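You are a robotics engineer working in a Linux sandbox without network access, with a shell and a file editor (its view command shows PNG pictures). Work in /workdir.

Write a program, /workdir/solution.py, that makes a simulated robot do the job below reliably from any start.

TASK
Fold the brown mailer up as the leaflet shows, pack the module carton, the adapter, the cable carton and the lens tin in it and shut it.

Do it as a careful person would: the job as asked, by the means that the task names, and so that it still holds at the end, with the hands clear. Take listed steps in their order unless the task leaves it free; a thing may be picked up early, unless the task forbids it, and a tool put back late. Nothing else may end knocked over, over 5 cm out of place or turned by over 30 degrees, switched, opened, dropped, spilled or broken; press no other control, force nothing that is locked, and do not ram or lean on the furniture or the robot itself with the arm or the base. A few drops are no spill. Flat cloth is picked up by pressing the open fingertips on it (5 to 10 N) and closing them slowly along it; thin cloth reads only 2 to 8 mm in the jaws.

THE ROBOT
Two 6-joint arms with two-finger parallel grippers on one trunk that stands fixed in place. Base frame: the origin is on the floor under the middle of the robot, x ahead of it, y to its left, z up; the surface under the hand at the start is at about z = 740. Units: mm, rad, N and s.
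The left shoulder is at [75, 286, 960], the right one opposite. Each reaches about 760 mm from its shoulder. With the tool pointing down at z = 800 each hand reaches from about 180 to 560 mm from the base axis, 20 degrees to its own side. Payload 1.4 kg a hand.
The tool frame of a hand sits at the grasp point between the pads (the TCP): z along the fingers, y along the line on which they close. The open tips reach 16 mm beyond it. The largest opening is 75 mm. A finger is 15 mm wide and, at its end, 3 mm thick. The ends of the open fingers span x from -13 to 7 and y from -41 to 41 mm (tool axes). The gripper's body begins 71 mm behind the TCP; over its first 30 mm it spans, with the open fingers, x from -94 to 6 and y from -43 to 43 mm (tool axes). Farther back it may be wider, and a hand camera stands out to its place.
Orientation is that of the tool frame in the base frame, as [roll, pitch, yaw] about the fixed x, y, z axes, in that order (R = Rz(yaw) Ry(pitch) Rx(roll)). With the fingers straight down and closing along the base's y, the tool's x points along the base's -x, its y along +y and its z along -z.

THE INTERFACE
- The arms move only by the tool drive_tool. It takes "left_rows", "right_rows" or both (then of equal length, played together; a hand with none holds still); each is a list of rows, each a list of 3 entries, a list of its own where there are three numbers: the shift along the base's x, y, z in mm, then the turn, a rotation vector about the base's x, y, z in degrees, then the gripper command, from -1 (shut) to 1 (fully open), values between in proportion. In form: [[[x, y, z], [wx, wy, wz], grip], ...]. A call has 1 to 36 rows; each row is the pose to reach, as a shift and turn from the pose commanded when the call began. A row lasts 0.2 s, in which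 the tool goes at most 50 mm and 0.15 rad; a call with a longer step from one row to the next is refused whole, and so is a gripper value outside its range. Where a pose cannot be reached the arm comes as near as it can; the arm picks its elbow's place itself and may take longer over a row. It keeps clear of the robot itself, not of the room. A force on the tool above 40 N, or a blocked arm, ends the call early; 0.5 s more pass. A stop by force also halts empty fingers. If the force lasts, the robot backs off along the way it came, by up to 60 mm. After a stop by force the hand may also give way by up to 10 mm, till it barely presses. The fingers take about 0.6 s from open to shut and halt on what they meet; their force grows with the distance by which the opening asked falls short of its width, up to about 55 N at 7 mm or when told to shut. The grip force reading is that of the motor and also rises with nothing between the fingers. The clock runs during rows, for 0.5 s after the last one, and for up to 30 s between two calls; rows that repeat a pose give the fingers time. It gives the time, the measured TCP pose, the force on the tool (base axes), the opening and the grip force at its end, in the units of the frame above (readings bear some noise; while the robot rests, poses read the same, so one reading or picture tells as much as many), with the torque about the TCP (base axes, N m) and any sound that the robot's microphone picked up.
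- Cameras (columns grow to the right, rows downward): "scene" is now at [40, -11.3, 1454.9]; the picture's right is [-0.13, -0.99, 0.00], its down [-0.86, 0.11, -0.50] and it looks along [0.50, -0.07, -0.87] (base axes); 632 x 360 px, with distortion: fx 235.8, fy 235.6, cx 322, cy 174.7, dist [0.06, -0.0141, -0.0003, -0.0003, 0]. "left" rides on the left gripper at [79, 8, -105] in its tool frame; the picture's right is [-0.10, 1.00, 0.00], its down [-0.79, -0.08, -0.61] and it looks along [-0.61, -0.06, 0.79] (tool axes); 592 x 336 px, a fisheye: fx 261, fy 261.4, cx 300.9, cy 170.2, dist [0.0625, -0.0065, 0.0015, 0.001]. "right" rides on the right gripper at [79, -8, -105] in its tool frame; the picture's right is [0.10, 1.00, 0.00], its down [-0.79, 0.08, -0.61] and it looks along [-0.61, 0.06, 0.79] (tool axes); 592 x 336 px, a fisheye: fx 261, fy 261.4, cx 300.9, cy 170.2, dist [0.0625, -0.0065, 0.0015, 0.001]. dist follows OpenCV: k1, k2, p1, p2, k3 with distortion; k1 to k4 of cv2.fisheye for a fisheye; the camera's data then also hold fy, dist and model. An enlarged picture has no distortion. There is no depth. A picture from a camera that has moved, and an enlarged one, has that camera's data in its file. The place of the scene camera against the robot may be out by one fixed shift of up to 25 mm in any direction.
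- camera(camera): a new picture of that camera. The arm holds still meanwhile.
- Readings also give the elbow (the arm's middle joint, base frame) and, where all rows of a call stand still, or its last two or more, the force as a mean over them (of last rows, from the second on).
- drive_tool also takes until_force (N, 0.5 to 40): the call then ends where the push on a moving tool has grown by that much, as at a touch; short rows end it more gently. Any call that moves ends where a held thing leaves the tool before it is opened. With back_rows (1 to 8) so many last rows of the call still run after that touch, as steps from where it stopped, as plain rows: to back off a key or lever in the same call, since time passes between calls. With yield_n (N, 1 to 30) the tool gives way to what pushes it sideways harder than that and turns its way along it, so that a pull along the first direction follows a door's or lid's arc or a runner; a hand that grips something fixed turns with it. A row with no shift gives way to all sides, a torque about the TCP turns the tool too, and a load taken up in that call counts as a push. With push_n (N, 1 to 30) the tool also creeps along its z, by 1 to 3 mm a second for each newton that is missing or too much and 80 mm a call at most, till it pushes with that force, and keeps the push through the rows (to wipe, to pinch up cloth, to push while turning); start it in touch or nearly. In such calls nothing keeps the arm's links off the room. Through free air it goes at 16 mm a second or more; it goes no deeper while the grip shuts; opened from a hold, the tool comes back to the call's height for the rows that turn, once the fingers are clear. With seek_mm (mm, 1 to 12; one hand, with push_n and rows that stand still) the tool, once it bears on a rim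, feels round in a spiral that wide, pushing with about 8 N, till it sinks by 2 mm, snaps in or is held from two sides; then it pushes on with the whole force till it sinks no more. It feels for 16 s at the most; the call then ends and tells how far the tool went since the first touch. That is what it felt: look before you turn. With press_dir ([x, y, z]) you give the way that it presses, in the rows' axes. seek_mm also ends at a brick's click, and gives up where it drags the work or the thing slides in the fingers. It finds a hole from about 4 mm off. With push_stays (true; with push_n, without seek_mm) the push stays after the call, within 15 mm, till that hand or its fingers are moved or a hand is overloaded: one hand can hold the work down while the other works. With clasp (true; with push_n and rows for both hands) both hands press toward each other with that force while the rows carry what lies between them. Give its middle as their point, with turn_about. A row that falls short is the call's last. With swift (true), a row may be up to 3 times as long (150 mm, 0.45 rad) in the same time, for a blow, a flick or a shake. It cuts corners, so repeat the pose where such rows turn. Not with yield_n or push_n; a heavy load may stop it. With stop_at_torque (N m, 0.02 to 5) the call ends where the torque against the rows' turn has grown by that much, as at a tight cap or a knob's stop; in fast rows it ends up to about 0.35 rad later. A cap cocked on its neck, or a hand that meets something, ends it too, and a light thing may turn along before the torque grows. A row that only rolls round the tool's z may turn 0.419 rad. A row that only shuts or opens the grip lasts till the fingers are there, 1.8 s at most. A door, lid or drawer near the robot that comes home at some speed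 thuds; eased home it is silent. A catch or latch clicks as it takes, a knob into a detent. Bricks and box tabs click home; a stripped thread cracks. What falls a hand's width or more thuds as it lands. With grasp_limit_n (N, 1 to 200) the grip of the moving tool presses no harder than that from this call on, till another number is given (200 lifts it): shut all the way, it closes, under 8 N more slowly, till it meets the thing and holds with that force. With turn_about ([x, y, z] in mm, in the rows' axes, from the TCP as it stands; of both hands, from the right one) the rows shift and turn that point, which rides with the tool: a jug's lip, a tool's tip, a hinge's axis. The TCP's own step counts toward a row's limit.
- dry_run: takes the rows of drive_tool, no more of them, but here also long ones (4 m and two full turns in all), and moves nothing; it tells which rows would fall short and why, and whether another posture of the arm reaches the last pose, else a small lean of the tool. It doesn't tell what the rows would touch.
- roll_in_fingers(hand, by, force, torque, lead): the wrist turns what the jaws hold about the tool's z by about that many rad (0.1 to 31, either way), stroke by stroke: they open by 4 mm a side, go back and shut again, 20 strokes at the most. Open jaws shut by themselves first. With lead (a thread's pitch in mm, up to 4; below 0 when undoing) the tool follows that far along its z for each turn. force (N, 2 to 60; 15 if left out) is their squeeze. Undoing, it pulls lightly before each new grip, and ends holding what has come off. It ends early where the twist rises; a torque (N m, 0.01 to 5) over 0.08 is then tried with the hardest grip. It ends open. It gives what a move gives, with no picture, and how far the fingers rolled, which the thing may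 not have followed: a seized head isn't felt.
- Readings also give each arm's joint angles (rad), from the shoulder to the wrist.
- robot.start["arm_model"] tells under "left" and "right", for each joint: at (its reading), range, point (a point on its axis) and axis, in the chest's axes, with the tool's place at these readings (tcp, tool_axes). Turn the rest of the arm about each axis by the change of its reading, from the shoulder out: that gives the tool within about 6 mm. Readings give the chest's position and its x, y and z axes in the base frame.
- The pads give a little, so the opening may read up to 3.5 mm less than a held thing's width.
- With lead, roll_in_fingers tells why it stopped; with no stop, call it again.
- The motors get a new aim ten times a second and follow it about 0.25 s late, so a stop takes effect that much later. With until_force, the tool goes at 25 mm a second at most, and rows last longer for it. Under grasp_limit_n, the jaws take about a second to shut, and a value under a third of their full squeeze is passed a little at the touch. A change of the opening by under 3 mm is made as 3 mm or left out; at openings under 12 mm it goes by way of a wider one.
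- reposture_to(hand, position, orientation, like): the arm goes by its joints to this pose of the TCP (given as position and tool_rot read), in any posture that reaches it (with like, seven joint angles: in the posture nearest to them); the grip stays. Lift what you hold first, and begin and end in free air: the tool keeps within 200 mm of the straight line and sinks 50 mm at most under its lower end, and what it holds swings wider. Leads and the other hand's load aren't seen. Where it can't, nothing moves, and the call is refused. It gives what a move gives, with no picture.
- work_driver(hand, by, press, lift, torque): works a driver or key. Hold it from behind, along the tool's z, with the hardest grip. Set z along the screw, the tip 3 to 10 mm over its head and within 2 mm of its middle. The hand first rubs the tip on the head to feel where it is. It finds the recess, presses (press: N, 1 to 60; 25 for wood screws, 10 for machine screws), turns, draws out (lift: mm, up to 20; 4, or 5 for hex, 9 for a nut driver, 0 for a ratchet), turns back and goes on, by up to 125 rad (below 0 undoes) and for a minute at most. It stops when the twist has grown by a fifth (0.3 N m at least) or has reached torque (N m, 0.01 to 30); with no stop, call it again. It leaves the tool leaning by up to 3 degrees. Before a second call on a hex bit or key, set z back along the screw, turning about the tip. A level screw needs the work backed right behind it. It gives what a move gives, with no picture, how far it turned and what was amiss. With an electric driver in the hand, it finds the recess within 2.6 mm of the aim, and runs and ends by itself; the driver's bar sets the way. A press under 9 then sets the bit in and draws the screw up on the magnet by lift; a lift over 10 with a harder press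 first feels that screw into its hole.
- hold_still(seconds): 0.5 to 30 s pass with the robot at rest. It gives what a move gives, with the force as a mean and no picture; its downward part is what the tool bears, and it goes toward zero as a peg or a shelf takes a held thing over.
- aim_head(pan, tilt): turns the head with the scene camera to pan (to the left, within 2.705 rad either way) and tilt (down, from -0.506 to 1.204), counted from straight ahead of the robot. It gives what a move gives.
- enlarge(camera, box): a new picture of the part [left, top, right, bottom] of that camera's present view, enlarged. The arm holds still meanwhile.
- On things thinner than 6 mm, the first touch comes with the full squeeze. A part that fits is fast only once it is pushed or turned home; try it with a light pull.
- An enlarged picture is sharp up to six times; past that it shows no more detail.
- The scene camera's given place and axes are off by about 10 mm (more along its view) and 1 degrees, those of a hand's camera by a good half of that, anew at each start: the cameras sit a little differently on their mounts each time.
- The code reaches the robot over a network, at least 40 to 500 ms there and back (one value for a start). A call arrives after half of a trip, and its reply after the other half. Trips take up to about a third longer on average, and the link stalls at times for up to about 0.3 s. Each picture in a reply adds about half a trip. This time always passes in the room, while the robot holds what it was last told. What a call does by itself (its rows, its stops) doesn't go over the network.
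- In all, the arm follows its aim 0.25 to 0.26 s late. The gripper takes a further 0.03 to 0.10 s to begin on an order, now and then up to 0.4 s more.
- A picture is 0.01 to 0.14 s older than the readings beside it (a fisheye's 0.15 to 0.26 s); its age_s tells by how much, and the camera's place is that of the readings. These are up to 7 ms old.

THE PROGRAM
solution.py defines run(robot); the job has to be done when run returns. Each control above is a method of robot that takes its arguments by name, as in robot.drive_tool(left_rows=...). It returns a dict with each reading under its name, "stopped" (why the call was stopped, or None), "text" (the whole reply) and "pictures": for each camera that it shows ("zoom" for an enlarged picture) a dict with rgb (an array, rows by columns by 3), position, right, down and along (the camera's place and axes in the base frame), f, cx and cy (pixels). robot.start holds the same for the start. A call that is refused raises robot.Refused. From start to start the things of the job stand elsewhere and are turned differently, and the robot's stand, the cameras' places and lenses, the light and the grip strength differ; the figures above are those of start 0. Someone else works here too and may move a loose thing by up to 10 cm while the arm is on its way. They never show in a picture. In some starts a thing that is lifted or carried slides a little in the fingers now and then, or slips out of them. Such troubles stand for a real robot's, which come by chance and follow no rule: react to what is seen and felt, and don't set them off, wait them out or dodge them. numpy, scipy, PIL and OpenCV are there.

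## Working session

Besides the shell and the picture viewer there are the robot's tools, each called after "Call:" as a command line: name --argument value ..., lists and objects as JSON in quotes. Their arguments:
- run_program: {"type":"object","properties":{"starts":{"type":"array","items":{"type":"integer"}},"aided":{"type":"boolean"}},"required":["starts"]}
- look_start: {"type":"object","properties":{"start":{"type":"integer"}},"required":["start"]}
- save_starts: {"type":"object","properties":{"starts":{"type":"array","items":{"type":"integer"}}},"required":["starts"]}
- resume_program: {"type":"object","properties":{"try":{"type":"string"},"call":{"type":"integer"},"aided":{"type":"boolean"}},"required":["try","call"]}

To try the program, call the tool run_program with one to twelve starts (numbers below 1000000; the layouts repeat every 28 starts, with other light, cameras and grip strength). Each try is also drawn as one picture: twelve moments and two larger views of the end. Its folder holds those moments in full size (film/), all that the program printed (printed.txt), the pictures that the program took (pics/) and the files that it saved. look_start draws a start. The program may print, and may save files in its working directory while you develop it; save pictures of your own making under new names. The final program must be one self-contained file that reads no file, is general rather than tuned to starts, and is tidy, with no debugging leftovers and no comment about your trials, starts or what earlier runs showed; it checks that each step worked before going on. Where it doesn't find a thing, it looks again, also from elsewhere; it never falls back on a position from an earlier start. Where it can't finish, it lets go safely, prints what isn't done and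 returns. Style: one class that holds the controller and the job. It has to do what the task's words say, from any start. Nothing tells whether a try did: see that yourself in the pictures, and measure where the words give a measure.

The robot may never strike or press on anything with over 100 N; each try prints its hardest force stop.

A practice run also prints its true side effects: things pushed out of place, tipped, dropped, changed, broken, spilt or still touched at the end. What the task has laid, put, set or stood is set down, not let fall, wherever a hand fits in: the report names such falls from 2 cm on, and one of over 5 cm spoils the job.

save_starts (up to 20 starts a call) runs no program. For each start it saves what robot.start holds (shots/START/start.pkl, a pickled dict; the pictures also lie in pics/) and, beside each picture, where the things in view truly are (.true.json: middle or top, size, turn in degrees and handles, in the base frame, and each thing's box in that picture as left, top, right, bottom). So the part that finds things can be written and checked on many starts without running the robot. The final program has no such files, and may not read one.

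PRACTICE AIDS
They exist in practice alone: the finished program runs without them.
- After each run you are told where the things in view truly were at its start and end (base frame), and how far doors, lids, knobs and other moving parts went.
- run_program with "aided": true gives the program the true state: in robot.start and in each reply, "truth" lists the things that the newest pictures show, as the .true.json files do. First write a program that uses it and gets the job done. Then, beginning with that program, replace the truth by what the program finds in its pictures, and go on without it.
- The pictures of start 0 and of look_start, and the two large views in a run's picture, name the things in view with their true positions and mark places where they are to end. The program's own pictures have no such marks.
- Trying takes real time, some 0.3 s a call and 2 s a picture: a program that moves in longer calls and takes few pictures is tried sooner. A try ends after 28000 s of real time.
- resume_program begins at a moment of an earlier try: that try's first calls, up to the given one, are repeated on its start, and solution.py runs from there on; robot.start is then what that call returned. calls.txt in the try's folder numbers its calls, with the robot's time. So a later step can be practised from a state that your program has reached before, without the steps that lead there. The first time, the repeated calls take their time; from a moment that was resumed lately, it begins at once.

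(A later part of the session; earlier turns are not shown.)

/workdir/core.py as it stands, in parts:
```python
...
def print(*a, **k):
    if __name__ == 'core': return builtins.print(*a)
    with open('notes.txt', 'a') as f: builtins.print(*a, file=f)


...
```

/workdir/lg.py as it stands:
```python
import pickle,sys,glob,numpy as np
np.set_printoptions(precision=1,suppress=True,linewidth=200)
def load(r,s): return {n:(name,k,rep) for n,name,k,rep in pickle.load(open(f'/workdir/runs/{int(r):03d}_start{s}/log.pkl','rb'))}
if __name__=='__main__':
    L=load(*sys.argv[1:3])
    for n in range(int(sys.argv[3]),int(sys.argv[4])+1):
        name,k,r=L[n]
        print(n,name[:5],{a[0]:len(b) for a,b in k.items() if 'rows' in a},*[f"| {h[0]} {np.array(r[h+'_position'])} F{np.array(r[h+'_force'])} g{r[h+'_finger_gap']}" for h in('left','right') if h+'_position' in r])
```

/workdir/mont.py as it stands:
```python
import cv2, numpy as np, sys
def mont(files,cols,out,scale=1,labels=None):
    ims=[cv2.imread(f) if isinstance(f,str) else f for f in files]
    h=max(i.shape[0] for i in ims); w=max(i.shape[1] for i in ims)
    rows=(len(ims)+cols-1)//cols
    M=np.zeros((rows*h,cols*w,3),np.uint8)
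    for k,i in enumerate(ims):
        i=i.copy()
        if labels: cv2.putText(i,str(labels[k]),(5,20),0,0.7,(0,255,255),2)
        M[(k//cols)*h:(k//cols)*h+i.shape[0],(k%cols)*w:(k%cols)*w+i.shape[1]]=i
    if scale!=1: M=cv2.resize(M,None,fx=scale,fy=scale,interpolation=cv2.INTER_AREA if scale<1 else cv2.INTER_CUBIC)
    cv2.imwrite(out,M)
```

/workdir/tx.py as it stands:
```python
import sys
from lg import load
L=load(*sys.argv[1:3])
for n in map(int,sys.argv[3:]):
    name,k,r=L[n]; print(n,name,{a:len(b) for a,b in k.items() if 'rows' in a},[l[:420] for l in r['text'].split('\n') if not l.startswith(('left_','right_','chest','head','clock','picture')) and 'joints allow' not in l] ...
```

```bash
cd /workdir && ls runs/077_start19/pics | tail -32 | head -20; ls runs/077_start27/pics | sed -n '/31[0-9]_/p;/32[0-9]_/p;/33[0-9]_/p'; python3 lg.py 77 27 311 324; cat src/b_ctl.py
```

```text
545_scene.json
545_scene.png
546_zoom.json
546_zoom.png
547_zoom.json
547_zoom.png
549_right.json
549_right.png
551_scene.json
551_scene.png
552_zoom.json
552_zoom.png
553_zoom.json
553_zoom.png
555_right.json
555_right.png
557_scene.json
557_scene.png
558_zoom.json
558_zoom.png
317_scene.json
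317_scene.png
318_zoom.json
318_zoom.png
319_scene.json
319_scene.png
320_zoom.json
320_zoom.png
321_zoom.json
321_zoom.png
322_zoom.json
322_zoom.png
323_zoom.json
323_zoom.png
324_zoom.json
324_zoom.png
325_zoom.json
325_zoom.png
327_left.json
327_left.png
311 drive {'l': 16} | l [575.5 299.1 819.8] F[ 1.7  1.  -0.7] g74.7 | r [ 246.1 -409.7  982. ] F[ 1.3  0.6 -0.9] g0.0
312 camer {}
313 drive {'l': 2} | l [581.5 288.3 779.8] F[-1.7  0.2  1.2] g74.7 | r [ 246. -410.  982.] F[-0.1 -0.7 -0.6] g0.0
314 drive {'l': 2} | l [580.7 281.8 779.6] F[-4.2  0.   0.7] g74.7 | r [ 246. -410.  982.] F[-0.1 -0.1  0.1] g0.0
315 drive {'l': 2} | l [579.8 282.2 776.5] F[-1.9 -0.9  0.6] g74.7 | r [ 246. -410.  982.] F[ 1.5 -0.1 -0.6] g0.0
316 drive {'l': 2} | l [578.9 283.1 775. ] F[-11.6  -0.3   1.9] g74.7 | r [ 246.  -409.9  982. ] F[ 0.2 -0.6  0.4] g0.0
317 drive {'l': 2} | l [579.  283.5 775.3] F[-3.7 -1.2  0.8] g74.7 | r [ 246. -410.  982.] F[ 0.3  0.1 -0.6] g0.0
318 drive {'l': 6} | l [584.3 278.4 772.9] F[-4.2  1.3 10.3] g74.4 | r [ 246.  -410.   982.1] F[ 0.4  0.3 -0.5] g0.0
319 drive {'l': 7} | l [594.2 282.8 756.9] F[0.1 0.3 0.3] g0.0 | r [ 246.3 -409.9  982. ] F[ 0.7 -0.9  0.9] g0.0
320 drive {'l': 4} | l [594.2 283.  756.7] F[ 0.6 -1.5 -0.3] g0.0 | r [ 246.3 -409.9  982. ] F[ 0.3  0.  -1.3] g0.0
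321 drive {'l': 7} | l [592.6 284.2 827.2] F[-1.1 -0.5 -0.8] g0.0 | r [ 246.3 -409.9  982. ] F[ 0.2  1.3 -0.1] g0.0
322 drive {'r': 4} | l [592.7 284.2 827.4] F[-0.8  0.2 -0.9] g0.0 | r [ 246.3 -409.9  982. ] F[ 0.2 -0.8  0. ] g0.0
323 drive {'l': 15} | l [252.6 392.9 975.5] F[4.2 0.4 0.4] g0.0 | r [ 246.3 -409.9  982. ] F[-0.5 -0.6  0. ] g0.0
324 camer {}
class Packer:
    """The controller of both arms and the job."""

    def __init__(self, robot):
        self.robot = robot
        self.reading = robot.start
        chest = np.array(robot.start["chest position"])
        self.arms = {h: make_arm(robot.start["arm_model"][h], chest) for h in HANDS}
        self.told_mount = {h: invert(self.read_pose(h)) @ make_view(robot.start["pictures"][h]).pose
                           for h in HANDS}
        self.true, self.mount, self.head_fix = dict(self.arms), dict(self.told_mount), np.eye(4)
        self.sightings, self.placings, self.head = [], [], robot.start["head pan, tilt"]
        self.box, self.home, self.folds, self.clicks, self.locked = None, None, dict.fromkeys(PANELS, 0), 0, set()
        self.things, self.packed, self.clutter, self.bare = {}, [], None, None
        self.edge, self.wall = None, -465.0
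        self.grip = {h: 1.0 for h in HANDS}
        self.sent = {h: forward(self.arms[h], self.read_angles(h)) for h in HANDS}
        self.owed, self.wanted, self.push, self.lead, self.bias = {}, {}, {}, {}, {}
        self.forget_aims()

    # ------------------------------------------------------------ moving

    def read_angles(self, hand):
        return np.array(self.reading[hand + "_joint angles"])[JOINTS]

    def read_pose(self, hand):
        rotation = Rotation.from_euler("xyz", self.reading[hand + "_tool_rot"]).as_matrix()
        return pose(rotation, self.reading[hand + "_position"]) @ pose(at=(0, 0, TIP))

    def link_angles(self, hand):
        """The readings, less the play by which the upright first joint trails its motor."""
        return self.read_angles(hand) - np.eye(6)[0] * PLAY * self.lead[hand][0] / LAG[0]

    def tip_at(self, hand, angles):
        return forward(self.true[hand], angles + sag(self.true[hand], angles))

    def actual(self, hand):
        """Where the fingertips are, by the calibrated arm."""
        return self.tip_at(hand, self.link_angles(hand))

    def goal(self, hand):
        """Where the fingertips were last sent."""
        return self.tip_at(hand, self.wanted[hand])

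    def miss(self, hand):
        return np.linalg.norm(self.actual(hand)[:3, 3] - self.goal(hand)[:3, 3])

    def forget_aims(self):
        """Lets the next move begin from where the hands are."""
        self.owed = {}
        for hand in HANDS:
            self.wanted[hand] = self.read_angles(hand)
            self.push[hand], self.lead[hand], self.bias[hand] = np.zeros(3), np.zeros(6), np.zeros(6)

    def solve(self, hand, goal, near, margin=0.03, exact=False):
        """Joint readings at which the fingertips are truly at the goal, or None."""
        angles = inverse(self.true[hand], goal, near, margin)
        if angles is None and not exact:
            angles = nearly(self.true[hand], goal, near, margin)
        return None if angles is None else angles - sag(self.true[hand], angles)

    def plan(self, ways, speed):
        """Rows of (joint angles, push, grip) for each hand, through the ways' stations in step."""
        rows = {h: [] for h in ways}
        state = {h: (self.goal(h), self.push[h], self.grip[h]) for h in ways}
        angles = dict(self.wanted)
        for index in range(max(len(way) for way in ways.values())):
            ends, count = {}, 1
            for hand, way in ways.items():
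                station = way[min(index, len(way) - 1)]
                start, push, grip = state[hand]
                ends[hand] = (station.get("pose", start), np.array(station.get("push", push), float),
                              station.get("grip", grip))
                shift, spin = gap_between(start, ends[hand][0])
                need = (np.linalg.norm(shift) + 2 * np.linalg.norm(ends[hand][1] - push)) / speed
                need = max(need, np.linalg.norm(spin) / min(0.11, 0.012 * speed),
                           station.get("rows", 3 * abs(ends[hand][2] - grip) / 2))
                count = max(count, int(np.ceil(need - 1e-6)))
            for hand in ways:
                (start, push, grip), (end, end_push, end_grip) = state[hand], ends[hand]
                for share in np.arange(1, count + 1) / count:
                    angles[hand] = self.solve(hand, blend(start, end, share), angles[hand])
                    if angles[hand] is None:
                        raise Trouble(f"the {hand} hand cannot reach {np.round(end[:3, 3])}")
                    rows[hand].append((angles[hand], push + (end_push - push) * share,
                                       grip + (end_grip - grip) * share))
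                state[hand] = ends[hand]
        return rows

    def reaches(self, hand, *goals):
        """Whether the hand can go through these poses."""
        try:
            self.plan({hand: [dict(pose=goal) for goal in goals]}, 60)
        except Trouble:
            return False
        return True

    def posture(self, hand, goal, margin=0.08, exact=True):
        """Joint readings for a pose anywhere about the table, or None."""
        arm = self.true[hand]
        wrist = carry(goal, WRIST) - arm.points[0]
        seed = np.array([np.arctan2(wrist[1], wrist[0]) * arm.axes[0, 2], 0.9, 1.4, 0.8, 1.57, 0])
        twist = invert(forward(arm, seed)) @ goal
        seed[5] = np.arctan2(twist[1, 0] - twist[0, 1], twist[0, 0] + twist[1, 1]) * (arm.axes[5] @ arm.tip[:3, 2])
        return self.solve(hand, goal, np.clip(seed, *arm.limits.T), margin, exact)

    def off_wall(self, tip):
        """How far a hand and its wrist keep from the wall at the table's right end, beyond a margin."""
        return min(carry(tip, hand_points(OPENING))[:, 1].min() - 12, carry(tip, WRIST)[1] - 75) - self.wall

    def route(self, hand, goal, heights=None):
        """Stations that lead to a pose by turning all joints evenly, over whatever is in the way."""
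        here, start, end = self.goal(hand), self.wanted[hand], self.posture(hand, goal, 0.03, False)
        if end is None:
            raise Trouble(f"the {hand} hand cannot reach {np.round(goal[:3, 3])}")
        count = 2 + int(max(np.linalg.norm(gap_between(here, goal)[0]) / 30, np.abs(end - start).max() / 0.11))
        postures = np.linspace(start, end, count + 1)[1:-1]
        plain = [self.tip_at(hand, angles) for angles in postures]
        way = [raised(place, z - place[2, 3]) for place, z in zip(plain, np.linspace(here[2, 3], goal[2, 3], count + 1)[1:])]
        least = min(0, self.off_wall(here), self.off_wall(goal))
        way = [pose(at=(0, max(0, least - self.off_wall(place)), 0)) @ place for place in way]
        if heights is not None:
            lifts = maximum_filter1d([max(0, 8 - headroom(heights, place, OPENING, True)) for place in way], 3)
            way = [raised(place, lift) for place, lift in zip(way, lifts)]
        way = [place if self.solve(hand, place, angles, 0.05, True) is not None else spare
               for place, spare, angles in zip(way, plain, postures)]
        return [dict(pose=place) for place in way + [goal]]

    def command(self, hand, angles, push):
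        """The pose to ask for: it leads the joints' friction and winds them up for the push."""
        arm = self.arms[hand]
        change = angles - self.wanted[hand]
        self.lead[hand] = np.clip(self.lead[hand] + 3 * change, -LAG, LAG)
        self.bias[hand] = self.bias[hand] * np.exp(-np.abs(change).max() / 0.8)
        self.wanted[hand], self.push[hand] = angles, push
        wind_up = jacobian(arm, angles)[1][:3].T @ push / 1000 / STIFFNESS
        asked = np.clip(angles + self.lead[hand] + self.bias[hand] + wind_up,
                        arm.limits[:, 0] + 0.015, arm.limits[:, 1] - 0.015)
        return forward(arm, asked)

    def move(self, speed=30.0, squeeze=None, **ways):
        """Leads hands through stations, at `speed` mm a row. A station is a dict that may give
        a pose, a push (N, base axes) to exert there, a grip and a least number of rows."""
        rows = self.plan(ways, speed)
        self.send([{h: (self.command(h, angles, push), grip) for h, (angles, push, grip) in zip(ways, step)}
                   for step in zip(*rows.values())], squeeze)

    def send(self, steps, squeeze):
        """Plays steps, each of which gives some hands a pose to ask for and a grip. Card that
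        springs from between the fingers stops the arms, a jolt may make a pressing arm slack and
        a pose may fall a little short: the arms then go on from where they are."""
        for _ in range(len(steps) + 8):
            rows, last, before = [], dict(self.sent), dict(self.sent)
            for index, step in enumerate({**self.owed, **step} for step in steps):
                count = 1 + int(max(span(last[h], end) for h, (end, _) in step.items()))
                rows += [(index, {h: (blend(last[h], end, (k + 1) / count), grip)
                                  for h, (end, grip) in step.items()}) for k in range(count)]
                last.update({h: end for h, (end, _) in step.items()})
            self.drive([row for _, row in rows[:36]], squeeze)
            why, done = self.reading["stopped"], 36
            short = re.findall(r"(\w+) hand out of reach.*?row (\d+).*?short by ([\d.]+) mm and ([\d.]+)", self.reading["text"])
            self.owed = {h: (self.sent[h], self.grip[h]) for h in HANDS if why or self.slack(h)}
            self.sent.update({h: forward(self.arms[h], self.read_angles(h)) for h in self.owed})
            if self.owed and not why: self.note('SLACK', list(self.owed))
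            if why:
                if "left the tool" not in why:
                    break
                done = int(re.search(r"in row (\d+)", why).group(1)) - 1
            elif short:
                why, done = "a pose is out of reach", int(short[0][1])
                misses = {hand: max(float(mm) / 46, float(rad) / 0.14) for hand, _, mm, rad in short}
                self.note('SHORT', short)
                for hand, (end, self.grip[hand]) in rows[done - 1][1].items():
                    start = rows[done - 2][1][hand][0] if done > 1 else before[hand]
                    self.sent[hand] = blend(end, start, min(1, misses.get(hand, 0) / (span(start, end) + 1e-6)))
                if max(misses.values()) > 0.75:
                    break
            if done >= len(rows):
                return
            steps = steps[rows[done][0]:]
        self.forget_aims()
        raise Trouble(f"a move was cut short: {why}")

    def slack(self, hand):
        """Whether an arm exerts no force though its command lies far from where it is."""
        lag = np.linalg.norm(gap_between(self.read_pose(hand), self.sent[hand])[0])
        return np.linalg.norm(self.push[hand]) > 9 and lag > 25 and np.linalg.norm(self.reading[hand + "_force"]) < 3

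    def drive(self, rows, squeeze):
        tables = {"grasp_limit_n": squeeze} if squeeze else {}
        for hand in rows[0]:
            origin = backed(self.sent[hand], TIP)
            gaps = [(*gap_between(origin, backed(row[hand][0], TIP)), row[hand][1]) for row in rows]
            tables[hand + "_rows"] = [[shift.tolist(), np.degrees(spin).tolist(), float(np.clip(grip, -1, 1))]
                                      for shift, spin, grip in gaps]
        self.reading = self.robot.drive_tool(**tables)
        for hand in rows[0]:
            self.sent[hand], self.grip[hand] = rows[-1][hand]
        self.clicks += "click" in self.reading["text"]

    def settle(self, hand, within=1.2):
        """Trims the command of a free hand, for the moves to come too, till it is where it was sent."""
        for _ in range(4):
            if self.miss(hand) < within:
                return
            if self.miss(hand) > 22:
                raise Trouble(f"the {hand} hand is held up")
            error = np.clip(self.wanted[hand] - self.link_angles(hand), -0.02, 0.02)
            self.bias[hand] = self.bias[hand] + 0.8 * error
            self.lead[hand] = np.clip(self.lead[hand] + 3 * error, -LAG, LAG)
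            self.move(**{hand: [dict(rows=2)]})

    def park(self, spread=400):
        """Lifts the hands and takes them out of the head camera's way."""
        ways = {}
        for hand in HANDS:
            y = max(-SIDE[hand] * spread, min(self.wall + 85, -375))
            aside = pose(aim(-UP, (-1, 0, 0)), (650 - abs(y), y, TABLE + 220))
            if np.linalg.norm(gap_between(self.goal(hand), aside)[0]) > 10:
                ways[hand] = [dict(station, push=(0, 0, 0)) for station in self.route(hand, aside, self.heights())]
        if ways:
            self.move(speed=45, **ways)
        for hand in ways:
            if self.miss(hand) > 14:
                self.note('ASTRAY', hand, gap_between(self.actual(hand), self.goal(hand))[0])
                tool = backed(self.sent[hand], TIP)
                self.reading = self.robot.reposture_to(
                    hand=hand, position=tool[:3, 3].tolist(), like=self.reading[hand + "_joint angles"],
                    orientation=Rotation.from_matrix(tool[:3, :3]).as_euler("xyz").tolist())

    # ------------------------------------------------------------ looking

    def look(self, camera="scene"):
        view = make_view(self.robot.camera(camera=camera)["pictures"][camera])
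        if camera == "scene":
            self.scene = view
            return view._replace(pose=view.pose @ self.head_fix)
        return view._replace(pose=self.actual(camera) @ self.mount[camera])

    def zoom(self, points):
        """An enlarged head picture that holds the points."""
        pixels = project(self.scene, points, self.scene.pose @ self.head_fix)
        height, width = self.scene.rgb.shape[:2]
        middle = (pixels.min(0) + pixels.max(0)) / 2
        half = np.array([width, height]) / 2 * np.clip((np.ptp(pixels, axis=0) / (width, height)).max(), 1 / 6, 1)
        middle = np.clip(middle, half, (width, height) - half)
        box = [int(round(edge)) for edge in np.r_[middle - half, middle + half]]
        view = make_view(self.robot.enlarge(camera="scene", box=box)["pictures"]["zoom"])
        return view._replace(pose=view.pose @ self.head_fix)

    def search_blank(self):
        """The flat blank's rough pose, by matching its shape anywhere on the table."""
        step, corner, half = 4.0, (-100, -800), 75
        kind = card_map(top_view(self.look(), corner, (1300, 1600), step, TABLE))
        best = (0, None)
        for yaw in range(0, 360, 3):
            corners = carry(pose(rot_z(yaw)), np.c_[OUTLINE, 0 * OUTLINE[:, 0]])
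            shape = np.zeros((2 * half + 1,) * 2, np.float32)
            cv2.fillPoly(shape, [np.int32(np.round(corners[:, 1::-1] / step)) + half], 1)
            area = shape.sum()
            shape = 2 * shape - cv2.dilate(shape, np.ones((11, 11)))
            score = cv2.matchTemplate(np.maximum(kind, 0), shape, cv2.TM_CCORR) / area
            cell = np.array(np.unravel_index(score.argmax(), score.shape))
            if score.max() > best[0]:
                at = (cell + half) * step + corner
                best = (score.max(), pose(rot_z(yaw), (*at, TABLE + CARD / 2)))
        return best[1] if best[0] > 0.55 else None

    def inspect(self, loose):
        """Measures where the mailer stands and how far the loose panels are folded."""
        _, rough = match_shadow(self.look(), self.box, self.folds, range(-40, 41, 5), 130)
        change = invert(self.box) @ rough
        moved = np.linalg.norm(change[:2, 3]) > 9 or abs(heading(change)) > 6
        starts, corners = [self.box, rough][:1 + moved], []
        for box in starts:
            poses = panel_poses(box, self.folds)
            corners += [carry(poses[name], panel.corners) for name, panel in PANELS.items()]
        view = self.zoom(np.vstack([np.vstack(corners) + (margin, margin, 0) for margin in (-35, 35)]))
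        score, self.box, self.folds = max((fit_mailer(view, box, self.folds, loose) for box in starts),
                                          key=lambda fit: fit[0])
        self.note('inspect', round(score), 'moved' * int(moved), self.box[:2, 3], heading(self.box), ' '.join(f"{short(n)}={self.folds[n]:.0f}/{self.robot.known.get(short(n), -99):.0f}" for n in loose))

    def around_blank(self, margin=25):
        rim = OUTLINE + margin * unit(OUTLINE - (0, 60))
        return carry(self.box, np.c_[rim, 0 * rim[:, 0]])

    def find_blank(self):
        """Finds the flat blank, with the head turned if need be. Gives the head camera's pose as it is
        told and, in the blank's frame, as it is seen."""
        self.park()
        for pan, down in [(0, 1.0), (0.4, 0.9), (-0.4, 0.9), (0, 0.8)]:
            if np.abs(np.subtract(self.head, (pan, down))).max() > 0.01:
                self.head, self.reading = (pan, down), self.robot.aim_head(pan=pan, tilt=down)
            self.box = self.search_blank()
            view = None if self.box is None else self.zoom(self.around_blank(45))
            seen = view and locate_camera(view, self.box)
            if seen is not None:
                self.box = level(view.pose @ invert(seen[0]) @ self.box) if self.placings else self.box
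                seen = locate_camera(view, self.box)
            if seen is not None:
                return view.pose, invert(self.box) @ seen[0]
        raise Trouble("the flat mailer is not in sight")

    def shoot_blank(self):
        """Pictures of the blank by the hands' cameras, each with its hand and joint angles."""
        middle, shots = carry(self.box, (0, 60, 0)), []
        frame = pose(rot_z(-90), (np.clip(middle[0] - 60, 400, 440), 0.5 * middle[1], TABLE))
        for inward, ahead, spin, u, v, w in SURVEY:
            goals = {h: frame @ pose(tilt(h, inward, ahead, spin), (SIDE[h] * u, v, w)) for h in HANDS}
            ways = {h: [dict(pose=goal, grip=1), dict(rows=2)] for h, goal in goals.items() if self.reaches(h, goal)}
            if ways:
                self.move(**ways)
            shots += [(h, self.link_angles(h), self.look(h)) for h in ways]
        return shots

    def calibrate(self):
        """Finds the arms' errors and the cameras' seats from views of the blank, while that lies still."""
        told, seen = self.find_blank()
        for _ in range(4):
            shots, before = self.shoot_blank(), told @ invert(seen)
            told, seen = self.find_blank()
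            change = invert(before) @ told @ invert(seen)
            self.note('blank change', change[:3, 3], heading(change))
            if np.linalg.norm(change[:2, 3]) < 3 and abs(heading(change)) < 1:
                break
        self.placings.append(self.box)
        earlier = list(self.sightings)
        for search in (True, False):
            self.sightings = list(earlier)
            for hand, angles, view in shots:
                found = locate_camera(view._replace(pose=self.tip_at(hand, angles) @ self.mount[hand]), self.box, search)
                if found is not None:
                    weight = np.linalg.inv(np.linalg.cholesky(found[1] / 2 + np.diag([0.3] * 3 + [0.001] * 3) ** 2))
                    self.sightings.append((hand, angles, len(self.placings) - 1, invert(found[0]) @ self.box, weight))
            if min(sum(sighting[0] == h for sighting in self.sightings) for h in HANDS) < 4:
                raise Trouble("the hands' cameras do not see the flat mailer")
            self.fit_calibration()
        self.head_fix = self.head_fix @ invert(told) @ self.box @ seen

    def fit_calibration(self):
        own = np.r_[[0.008] * 3, [0.04] * 3, 12, 4, 5, 0.005, 0.015, 0.005, 4, 4, 9, [0.007] * 3]
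        spread = np.r_[own, own, [30, 30, 0.05] * len(self.placings)]
        sagged = [angles + sag(self.true[hand], angles) for hand, angles, *_ in self.sightings]

        def unpack(x):
            errors = dict(zip(HANDS, x[:36].reshape(2, 18)))
            return ({h: corrected(self.arms[h], errors[h]) for h in HANDS},
                    {h: self.told_mount[h] @ nudge(errors[h][12:]) for h in HANDS},
                    [blank @ nudge([u, v, 0, 0, 0, yaw]) for blank, (u, v, yaw) in zip(self.placings, x[36:].reshape(-1, 3))])

        def misfit(x):
            (arms, mounts, blanks), parts = unpack(x), [x / spread]
            for (hand, _, placing, seen, weight), angles in zip(self.sightings, sagged):
                error = seen @ invert(blanks[placing]) @ forward(arms[hand], angles) @ mounts[hand]
                parts.append(weight @ np.r_[error[:3, 3], cv2.Rodrigues(error[:3, :3])[0].ravel()])
            return np.concatenate(parts)

        start = least_squares(misfit, 0 * spread, x_scale=spread, max_nfev=4).x
        fit = least_squares(misfit, start, x_scale=spread, loss="soft_l1", f_scale=2, ftol=1e-3)
        self.true, self.mount, self.placings = unpack(fit.x)
        self.box = self.placings[-1]
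        self.note('calibration', len(self.sightings), fit.fun[len(spread):].std(), np.degrees(fit.x[3:6]), np.degrees(fit.x[21:24]), self.box[:2, 3], heading(self.box))
```

```bash
cd /workdir && cat src/a_head.py
```

```text
"""Folds a roll-end mailer from its flat blank, packs four things in it and shuts it.

Lengths are in mm and angles in degrees, but for joint angles and rotation vectors (rad).
A pose is a 4x4 matrix. A hand's pose is that of its fingertips. The mailer's frame has its
origin in the middle of the floor panel, u along the front wall, v toward the lid and w up.
"""
import re
from collections import namedtuple
from contextlib import suppress
from itertools import islice, product

import cv2
import numpy as np
from scipy.ndimage import maximum_filter1d
from scipy.optimize import least_squares
from scipy.spatial.transform import Rotation

HANDS = ("left", "right")
SIDE = {"left": -1, "right": 1}
OTHER = {"left": "right", "right": "left"}
JOINTS = [0, 1, 3, 4, 5, 6]
TIP = 16.0
TABLE = 740.0
LAG = np.radians([0.33, 0.45, 0.45, 0.45, 0.4, 0.35])     # a joint trails its command by this much
PLAY = 0.0022                                             # rad, in each gear
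STIFFNESS = np.array([80.0, 80.0, 80.0, 10.0, 10.0, 10.0])  # N m / rad, of the motors
FLEX = np.array([0.69, 0.69, 0.69, 6.2, 6.2, 6.2]) / 1000   # rad / N m, of the gears
WEIGHTS = np.array([14.4, 9.6, 4.6, 3.9, 7.8])              # N, of the links from the upper arm out
OPENING = 76.0
WRIST = (-44, 0, -183)                                     # in the hand's frame
CARD = 3.0
UP = np.array([0, 0, 1.0])

HALF_OUTLINE = [
    (0, -102.8), (5.5, -104.3), (9.5, -108.3), (11, -113.8), (95, -113.8), (95, -112.2),
    (121.6, -110.3), (146.3, -96.3), (146.3, -63), (142.8, -59.3), (142.8, -58), (156.2, -58),
    (156.2, -53.8), (218, -50.8), (218, -41), (220.8, -38.5), (220.8, -21), (218, -18.5),
    (218, 18.5), (220.8, 21), (220.8, 38.5), (218, 41), (218, 50.8), (156.2, 53.8), (156.2, 58),
    (142.8, 58), (142.8, 59.3), (146.3, 63), (146.3, 96.5), (121.6, 110.6), (95, 112.5),
    (95, 114.7), (87.3, 114.7), (87.3, 117.3), (94.8, 118.4), (102.8, 122.2), (110.6, 128.2),
    (120.2, 138.6), (127.4, 148.8), (135.6, 163.4), (135.6, 200.6), (87.3, 217.8), (87.3, 224.2),
    (82.3, 224.2), (82.3, 254), (80.6, 263), (76, 270), (69.6, 274.4), (61, 276.2)]
OUTLINE = np.array(HALF_OUTLINE + [(-u, v) for u, v in HALF_OUTLINE[:0:-1]], float)
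BLANK_MIDDLE, BLANK_RADIUS = np.array([0, 56.0, 0]), 145.0

# Where the hands look at the blank from: inward, ahead and spin as in tilt(), then u, v and w.
SURVEY = [(40, -10, -60, 200, -70, 80), (0, -10, 0, 130, -50, 100), (-10, 10, 110, 180, -110, 80),
          (60, -10, 80, 160, 10, 80), (60, -10, 30, 120, 60, 90), (50, 40, -20, 130, -10, 90),
          (10, 60, -10, 130, 30, 80), (20, 70, 80, 180, 80, 170)]

Arm = namedtuple("Arm", "at limits points axes tip")
View = namedtuple("View", "rgb pose focal centre dist model")
Crease = namedtuple("Crease", "origin out up")
Panel = namedtuple("Panel", "parent crease corners sides rim along")
Thing = namedtuple("Thing", "size paint round hand berth")
Body = namedtuple("Body", "size round place")
Grasp = namedtuple("Grasp", "frame tip width")
Push = namedtuple("Push", "landing bearing length shift turn")

# Colours as logarithms of red and of blue over green, less those of the mat.
PAINTS = {"mat": (0, 0), "card": (0.44, -0.12), "white": (0.25, 0.18), "blue": (-0.18, 0.58),
          "yellow": (0.38, -0.8), "green": (-0.26, -0.18), "red": (1.0, 0.1)}
DARK, HIDDEN = len(PAINTS), len(PAINTS) + 1
THINGS = {"module carton": Thing((42, 66, 24), "white", False, "left", (-34, 26)),
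          "adapter": Thing((40, 58, 18), "blue", False, "left", (-27, -21)),
          "cable carton": Thing((38, 58, 17), "yellow", False, "right", (36, 27)),
          "lens tin": Thing((38, 38, 20), "green", True, "right", (36, -19))}

# Where the hands come near the table while they fold, in the mailer's frame.
HALF_ELBOW_ROOM = [(320, -170), (320, -75), (262, -75), (262, 130), (160, 130), (160, 290)]
MAP_CORNER, MAP_SIZE, MAP_STEP = np.array([150, -650]), (700, 1300), 2.5


class Trouble(Exception):
    """A step cannot be done."""


# ---------------------------------------------------------------- poses

def turn(vector):
    return cv2.Rodrigues(np.asarray(vector, float))[0]


def turn_vector(rotation):
    return Rotation.from_matrix(rotation).as_rotvec()


def rot_x(degrees):
    return turn([np.radians(degrees), 0, 0])


def rot_y(degrees):
    return turn([0, np.radians(degrees), 0])


def rot_z(degrees):
    return turn([0, 0, np.radians(degrees)])


def pose(rotation=np.eye(3), at=(0, 0, 0)):
    matrix = np.eye(4)
    matrix[:3, :3], matrix[:3, 3] = rotation, at
    return matrix


def invert(matrix):
    return pose(matrix[:3, :3].T, -matrix[:3, :3].T @ matrix[:3, 3])


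def carry(matrix, points):
    return np.asarray(points, float) @ matrix[:3, :3].T + matrix[:3, 3]


def nudge(six):
    return pose(turn(six[3:6]), six[:3])


def slide(u, v, degrees):
    return pose(rot_z(degrees), (u, v, 0))


def gap_between(start, end):
    """Shift and rotation vector that lead from one pose to another."""
    return end[:3, 3] - start[:3, 3], turn_vector(end[:3, :3] @ start[:3, :3].T)


def blend(start, end, share):
    shift, spin = gap_between(start, end)
    return pose(turn(spin * share) @ start[:3, :3], start[:3, 3] + shift * share)


def span(start, end):
    """How many rows it takes the robot at least to move a hand from one pose to another."""
    shift, spin = gap_between(backed(start, TIP), backed(end, TIP))
    return max(np.linalg.norm(shift) / 46, np.linalg.norm(spin) / 0.14)


def squared(matrix):
    left, _, right = np.linalg.svd(matrix)
    return left @ right


def unit(vector):
    vector = np.asarray(vector, float)
    return vector / (np.linalg.norm(vector, axis=-1, keepdims=True) + 1e-12)


def heading(matrix):
    return np.degrees(np.arctan2(matrix[1, 0], matrix[0, 0]))


def level(matrix):
    """The nearest pose of a card that lies on the table."""
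    return pose(rot_z(heading(matrix)), (*matrix[:2, 3], TABLE + CARD / 2))


def wrap(degrees):
    return (degrees + 180) % 360 - 180


def aim(along, camera_side):
    """Hand rotation with the fingers along one direction and the camera toward another."""
    z = unit(along)
    y = unit(np.cross(z, camera_side))
    return np.column_stack([np.cross(y, z), y, z])


def lean(degrees, toward, camera_side=None):
    """Hand rotation with the fingers off plumb, pointing to a bearing counted from v toward -u.
    The camera is level with the fingers on the robot's side, if no other side is given."""
    if camera_side is None:
        camera_side = rot_z(toward) @ (-np.sign(toward), 0, 0)
    return aim(rot_z(toward) @ rot_x(degrees) @ (0, 0, -1), camera_side)


def tilt(hand, inward, ahead, spin=0):
    """Hand rotation in the mailer's frame: from plumb with the camera toward the robot, the camera
    is spun to the hand's own side, and the fingers are pointed ahead and toward the middle."""
    s = SIDE[hand]
    return rot_y(s * inward) @ rot_x(ahead) @ rot_z(s * spin) @ aim((0, 0, -1), (0, -1, 0))


def swung(crease, degrees):
    """Direction from a crease along its panel at that fold, and the way the panel moves there."""
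    c, s = np.cos(np.radians(degrees)), np.sin(np.radians(degrees))
    out, up = np.array(crease.out, float), np.array(crease.up, float)
    return c * out + s * up, c * up - s * out


def grip_for(gap):
    return min(1, 2 * gap / OPENING - 1)


def backed(tip, distance):
    return tip @ pose(at=(0, 0, -distance))


def raised(place, height):
    return pose(at=(0, 0, height)) @ place


def hand_points(gap):
    """Points all over the fingers, the gripper's body and the camera, in the hand's frame."""
    sections = [(0, 6, 3), (12, 16, 4.5), (21, 24, 6), (32, 34, 9), (41, 44, 12), (52, 56, 16), (68, 94, 22)]
    fingers = [(x, side * (gap / 2 + y), -z) for z, width, thickness in sections
               for x in np.linspace(-width, 6, 2 + width // 14) for y in (0, thickness) for side in (1, -1)]
    body = [(x, y, -z) for x in range(-94, 7, 20) for y in np.linspace(-43, 43, 6) for z in (82, 111)]
    camera = [(x, y, -z) for x in (75, 97) for y in (-20, 0, 20) for z in (122, 146)]
    return np.array(fingers + body + camera)


def tip_corner(rotation, direction):
    """The point of the shut fingers' end that is foremost in a direction, in the hand's frame."""
    return np.clip(5 * np.asarray(direction, float) @ rotation, -1, 1) * (6, 3, 0)


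def pad_tip(rotation, grip, side):
    """The end of the pad of that finger which is on the given side, in the hand's frame."""
    return np.array([0, np.sign(rotation[:, 1] @ side) * (grip + 1) * OPENING / 4, 0])


# ---------------------------------------------------------------- arms

def make_arm(model, chest):
    tool = pose(squared(np.array(model["tool_axes"]).T), np.add(model["tcp"], chest))
    return Arm(np.array(model["at"])[JOINTS], np.array(model["range"])[JOINTS],
               np.array(model["point"])[JOINTS] + chest, unit(np.array(model["axis"])[JOINTS]),
               tool @ pose(at=(0, 0, TIP)))


def chain(arm, angles):
    """Fingertip pose, and a point on and the direction of each joint's axis."""
    link, points, axes = np.eye(4), np.empty((6, 3)), np.empty((6, 3))
    for i in range(6):
        points[i], axes[i] = carry(link, arm.points[i]), link[:3, :3] @ arm.axes[i]
        rotation = turn(arm.axes[i] * (angles[i] - arm.at[i]))
        link = link @ pose(rotation, arm.points[i] - rotation @ arm.points[i])
    return link @ arm.tip, points, axes


def forward(arm, angles):
    return chain(arm, angles)[0]


def jacobian(arm, angles):
    tip, points, axes = chain(arm, angles)
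    return tip, np.vstack([np.cross(axes, tip[:3, 3] - points).T, axes.T])


def sag(arm, angles):
    """How far the links' weight turns each joint beyond its motor."""
    tip, points, axes = chain(arm, angles)
    centres = np.vstack([(points[1:4] + points[2:5]) / 2, carry(tip, [WRIST, (-38, 0, -129)])])
    borne = np.triu(np.ones((6, 5)), -1) * WEIGHTS
    lever = (borne @ centres - borne.sum(1)[:, None] * points) / 1000
    torque = axes[:, 1] * lever[:, 0] - axes[:, 0] * lever[:, 1]
    return FLEX * torque + PLAY * np.tanh(torque / 0.06)


def digging(arm, angles, way):
    """How many newtons a drag of one newton adds to the push of a fingertip that slides this way on the table."""
    jac = jacobian(arm, angles)[1][:3]
    give = jac / STIFFNESS @ jac[2]
    return way @ give / give[2]


def corrected(arm, errors):
    """The arm with its joints' zeros and the seat of its base put right."""
    middle = pose(at=(400, 0, 800))
    seat = middle @ nudge(errors[6:12]) @ invert(middle)
    return Arm(arm.at - errors[:6], arm.limits, carry(seat, arm.points), arm.axes @ seat[:3, :3].T,
               seat @ arm.tip)


def joint_room(arm, margin):
    """The joints' ranges less a margin; the elbow stays a little bent."""
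    low, high = arm.limits[:, 0] + margin, arm.limits[:, 1] - margin
    low[2] = 0.3 + margin
    return low, high


def inverse(arm, goal, angles, margin=0.03):
    """Joint angles near the given ones that reach the goal, or None."""
    weight = np.array([1, 1, 1, 200, 200, 200.0])
    low, high = joint_room(arm, margin)
    for _ in range(40):
        tip, jac = jacobian(arm, angles)
        error = np.concatenate(gap_between(tip, goal)) * weight
        if np.abs(error).max() < 0.05:
            return angles
        jac = jac * weight[:, None]
        step = np.linalg.solve(jac.T @ jac + 25 * np.eye(6), jac.T @ error)
        angles = np.clip(angles + step * min(1, 0.4 / np.abs(step).max()), low, high)
    return None


def nearly(arm, goal, angles, margin=0.03):
    """Joint angles that bring the fingertips to the goal with the hand up to 12 degrees off, or None."""
    room = joint_room(arm, margin)
    fit = least_squares(lambda x: np.concatenate(gap_between(forward(arm, x), goal)) * (1, 1, 1, 20, 20, 20),
                        np.clip(angles, *room), bounds=room, max_nfev=30)
    return fit.x if np.linalg.norm(fit.fun[:3]) < 1 and np.linalg.norm(fit.fun[3:]) < 4.2 else None


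# ---------------------------------------------------------------- pictures

def make_view(picture):
    axes = squared(np.array([picture["right"], picture["down"], picture["along"]], float).T)
    return View(picture["rgb"], pose(axes, picture["position"]),
                np.array([picture["f"], picture.get("fy", picture["f"])]),
                np.array([picture["cx"], picture["cy"]]), picture.get("dist"), picture.get("model"))


def project(view, points, camera=None):
    """Pixels of points in the base frame."""
    local = carry(invert(view.pose if camera is None else camera), points)
    k = view.dist
    if view.model == "fisheye":
        radius = np.hypot(local[..., 0], local[..., 1]) + 1e-9
        t = np.arctan2(radius, local[..., 2])
        bent = t * (1 + t**2 * (k[0] + t**2 * (k[1] + t**2 * (k[2] + t**2 * k[3]))))
        flat = local[..., :2] * (bent / radius)[..., None]
    else:
        flat = local[..., :2] / np.maximum(local[..., 2:], 1e-3)
        if view.model:
            r2 = np.minimum((flat**2).sum(-1, keepdims=True), 4)
            flat = flat * (1 + k[0] * r2 + k[1] * r2**2 + k[4] * r2**3)
    return flat * view.focal + view.centre


def sample(image, pixels):
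    pixels = np.clip(pixels, -1e4, 1e4).astype(np.float32)
    return cv2.remap(image, pixels[..., 0], pixels[..., 1], cv2.INTER_LINEAR)


def top_view(view, corner, size, step, height):
    """The picture laid on a level plane; rows run along x and columns along y."""
    x, y = np.meshgrid(np.arange(0, size[0], step), np.arange(0, size[1], step), indexing="ij")
    grid = np.stack([x + corner[0], y + corner[1], np.full(x.shape, height)], -1)
    return sample(view.rgb, project(view, grid))


def card_map(rgb):
    """+1 on brown card, -1 on the green mat, 0 elsewhere."""
    r, g, b = np.moveaxis(rgb.astype(np.float32), -1, 0)
    total = r + g + b + 30
    brown = ((r - g) / total > 0.015) & ((g - b) / total > 0.02) & (b > 0.35 * r) & (total > 150)
    green = ((g - r) / total > 0.03) & (g > b) & (total > 110)
    return brown.astype(np.float32) - green


def outline_marks(polygon, step=5.0):
    """Points along an anticlockwise outline, with its direction and outward normal there."""
    points, along = [], []
    for start, end in zip(polygon, np.roll(polygon, -1, 0)):
        length = np.linalg.norm(end - start)
        if length >= 7:
            count = max(1, int((length - 3) / step))
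            shares = (1.5 + (length - 3) * (np.arange(count) + 0.5) / count) / length
            points += [start + (end - start) * share for share in shares]
            along += [(end - start) / length] * count
    points, along = np.array(points), np.array(along)
    zero = np.zeros(len(points))
    return np.c_[points, zero], np.c_[along, zero], np.c_[along[:, 1], -along[:, 0], zero]


def find_card_edges(view, points, along, outward, reach):
    """Looks across each expected edge for a step from card to mat."""
    pixels = project(view, points)
    tangent = project(view, points + along) - pixels
    normal = unit(np.c_[tangent[:, 1], -tangent[:, 0]])
    normal *= np.sign((normal * (project(view, points + outward) - pixels)).sum(1))[:, None]
    steps = np.arange(-reach - 4, reach + 4.01, 0.5)
    image = cv2.GaussianBlur(view.rgb.astype(np.float32), (0, 0), 0.7)
    strip = sample(image, pixels[:, None] + normal[:, None] * steps[None, :, None])
    kind = card_map(strip)
    fall = strip[:, 6:-10, 0] - strip[:, 10:-6, 0]
    score = fall / (strip[:, 6:-10, 0] + 20) * (kind[:, 2:-14] > 0) * (kind[:, 16:] < 0)
    rows, best = np.arange(len(points)), score.argmax(1)
    found = (score[rows, best] > 0.05) & (best > 0) & (best < score.shape[1] - 1)
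    best = np.clip(best, 1, score.shape[1] - 2)
    a, b, c = (fall[rows, best + k] for k in (-1, 0, 1))
    offset = steps[8:-8][best] + 0.5 * np.clip(0.5 * (a - c) / np.minimum(a - 2 * b + c, -1e-6), -1, 1)
    return found, (pixels + normal * offset[:, None])[found], normal[found]


def blank_marks(blank):
    points, along, outward = outline_marks(OUTLINE)
    return (carry(blank, points + (0, 0, CARD / 2)), along @ blank[:3, :3].T,
            outward @ blank[:3, :3].T)


def locate_camera(view, blank, search=True):
    """The camera's pose as the flat blank shows it, with the covariance of that; or None."""
    points, along, outward = blank_marks(blank)
    kind = cv2.GaussianBlur(card_map(view.rgb), (0, 0), 2)
    probes = np.stack([points - 7 * outward, points + 7 * outward])
    swings = np.radians(np.arange(-12, 12.1, 1.5))

    def contrast(camera):
        inside, outside = sample(kind, project(view, probes, camera))
        return (np.maximum(inside, 0) * np.maximum(-outside, 0)).sum()

    if search:
        view = view._replace(pose=max((view.pose @ pose(turn([a, b, c])) for a in swings for b in swings
                                       for c in swings[4:-4:2]), key=contrast))
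    for reach in np.array([14, 10, 6, 3, 3]) * max(1, view.focal[0] / 400):
        found, pixels, normal = find_card_edges(view, points, along, outward, round(reach))
        if found.sum() < 50:
            return None

        def misfit(six):
            seen = project(view, points[found], view.pose @ nudge(six))
            return np.r_[((seen - pixels) * normal).sum(1), six[:3] * 0.03, six[3:] * 6]

        fit = least_squares(misfit, np.zeros(6), loss="cauchy", f_scale=max(0.5, reach / 6),
                            x_scale=[1, 1, 1, 0.01, 0.01, 0.01])
        view = view._replace(pose=view.pose @ nudge(fit.x))
    if np.median(np.abs(fit.fun)) > 0.5:
        return None
    return view.pose, np.linalg.inv(fit.jac.T @ fit.jac + 1e-6 * np.eye(6))
```

```bash
cd /workdir && ls runs/077_start27/pics | sed -n '/3[3-6][0-9]_.*png/p' | tr '\n' ' '; python3 - <<'P'
import pickle
L=pickle.load(open('runs/077_start27/log.pkl','rb'))
for n,name,k,r in L:
    if n in (311,312,318,319,320): 
        print(n,name,[ (x['name'],x.get('centre'),x.get('size'),x.get('yaw'),x.get('tilt')) for x in r.get('truth',[]) if 'adapter' in x['name']], r['left_position'], r['left_tool_rot'], r['left_joint angles'])
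P
grep -n "" runs/077_start27/calls.txt | sed -n '312,322p' | cut -c1-200
```

```text
347_scene.png 348_zoom.png 349_zoom.png 351_left.png 363_scene.png 364_zoom.png 365_scene.png 366_zoom.png 367_zoom.png 368_zoom.png 369_zoom.png 311 drive_tool [('adapter', [598.0, 270.0, 749.0], [40.0, 58.0, 18.0], -57.0, 0)] [575.5, 299.1, 819.8] [-3.107, 0.378, 2.162] [-0.038, 1.028, 0.0, 0.913, 1.025, 1.232, -0.995]
312:312 666.2 s camera
313:313 667.5 s drive_tool
314:314 668.6 s drive_tool
315:315 669.7 s drive_tool
316:316 670.8 s drive_tool
317:317 671.9 s drive_tool
318:318 673.7 s drive_tool
319:319 678.2 s drive_tool
320:320 679.6 s drive_tool
321:321 681.7 s drive_tool
322:322 683.2 s drive_toolTraceback (most recent call last):
  File "<stdin>", line 5, in <module>
KeyError: 'left_position'
```

```bash
cd /workdir && python3 - <<'P'
import pickle
L=pickle.load(open('runs/077_start27/log.pkl','rb'))
for n,name,k,r in L:
    if n in range(311,326): 
        print(n,name,[ (x.get('centre'),x.get('size'),x.get('yaw'),x.get('tilt')) for x in r.get('truth',[]) if 'adapter' in x['name']], r.get('left_position'), r.get('left_tool_rot'), r.get('left_force'))
P
python3 tx.py 77 27 318 319 | cut -c1-400; python3 -c "
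import mont
mont.mont(['runs/077_start27/pics/351_left.png','runs/077_start27/pics/368_zoom.png','runs/077_start19/pics/549_right.png','runs/077_start19/pics/553_zoom.png'],2,'tmp/m.png')"
```

```text
311 drive_tool [([598.0, 270.0, 749.0], [40.0, 58.0, 18.0], -57.0, 0)] [575.5, 299.1, 819.8] [-3.107, 0.378, 2.162] [1.7, 1.0, -0.7]
312 camera [([598.0, 270.0, 749.0], [40.0, 58.0, 18.0], -57.0, 0)] None None None
313 drive_tool [([616.0, 290.0, 749.0], [40.0, 58.0, 18.0], -58.0, 0)] [581.5, 288.3, 779.8] [-3.105, 0.367, 2.183] [-1.7, 0.2, 1.2]
314 drive_tool [([640.0, 315.0, 749.0], [40.0, 58.0, 18.0], -58.0, 0)] [580.7, 281.8, 779.6] [-3.08, 0.381, 2.197] [-4.2, 0.0, 0.7]
315 drive_tool [([640.0, 315.0, 749.0], [40.0, 58.0, 18.0], -58.0, 0)] [579.8, 282.2, 776.5] [-3.075, 0.382, 2.194] [-1.9, -0.9, 0.6]
316 drive_tool [([640.0, 315.0, 749.0], [40.0, 58.0, 18.0], -58.0, 0)] [578.9, 283.1, 775.0] [-3.06, 0.379, 2.204] [-11.6, -0.3, 1.9]
317 drive_tool [([640.0, 315.0, 749.0], [40.0, 58.0, 18.0], -58.0, 0)] [579.0, 283.5, 775.3] [-3.054, 0.373, 2.204] [-3.7, -1.2, 0.8]
318 drive_tool [([640.0, 315.0, 749.0], [40.0, 58.0, 18.0], -58.0, 0)] [584.3, 278.4, 772.9] [-3.07, 0.349, 2.227] [-4.2, 1.3, 10.3]
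319 drive_tool [([615.0, 297.0, 770.0], [40.0, 58.0, 18.0], -59.0, 77)] [594.2, 282.8, 756.9] [-3.109, 0.364, 2.206] [0.1, 0.3, 0.3]
320 drive_tool [([615.0, 297.0, 770.0], [40.0, 58.0, 18.0], -59.0, 78)] [594.2, 283.0, 756.7] [-3.109, 0.364, 2.206] [0.6, -1.5, -0.3]
321 drive_tool [([610.0, 293.0, 769.0], [40.0, 58.0, 18.0], -59.0, 90)] [592.6, 284.2, 827.2] [-3.1, 0.359, 2.211] [-1.1, -0.5, -0.8]
322 drive_tool [([610.0, 293.0, 769.0], [40.0, 58.0, 18.0], -59.0, 90)] [592.7, 284.2, 827.4] [-3.1, 0.359, 2.211] [-0.8, 0.2, -0.9]
323 drive_tool [([610.0, 293.0, 769.0], [40.0, 58.0, 18.0], -59.0, 90)] [252.6, 392.9, 975.5] [-3.112, -0.028, -3.091] [4.2, 0.4, 0.4]
324 camera [([610.0, 293.0, 769.0], [40.0, 58.0, 18.0], -59.0, 90)] None None None
325 enlarge [([610.0, 293.0, 769.0], [40.0, 58.0, 18.0], -59.0, 90)] None None None
318 drive_tool {'left_rows': 6} []
319 drive_tool {'left_rows': 7} ['stops so far: 1, the hardest at 40 N', 'stopped in row 2 (left hand): the force on the tool passed its limit at 40 N (the readings are from after the stop); the commanded pose is now the measured one']
```

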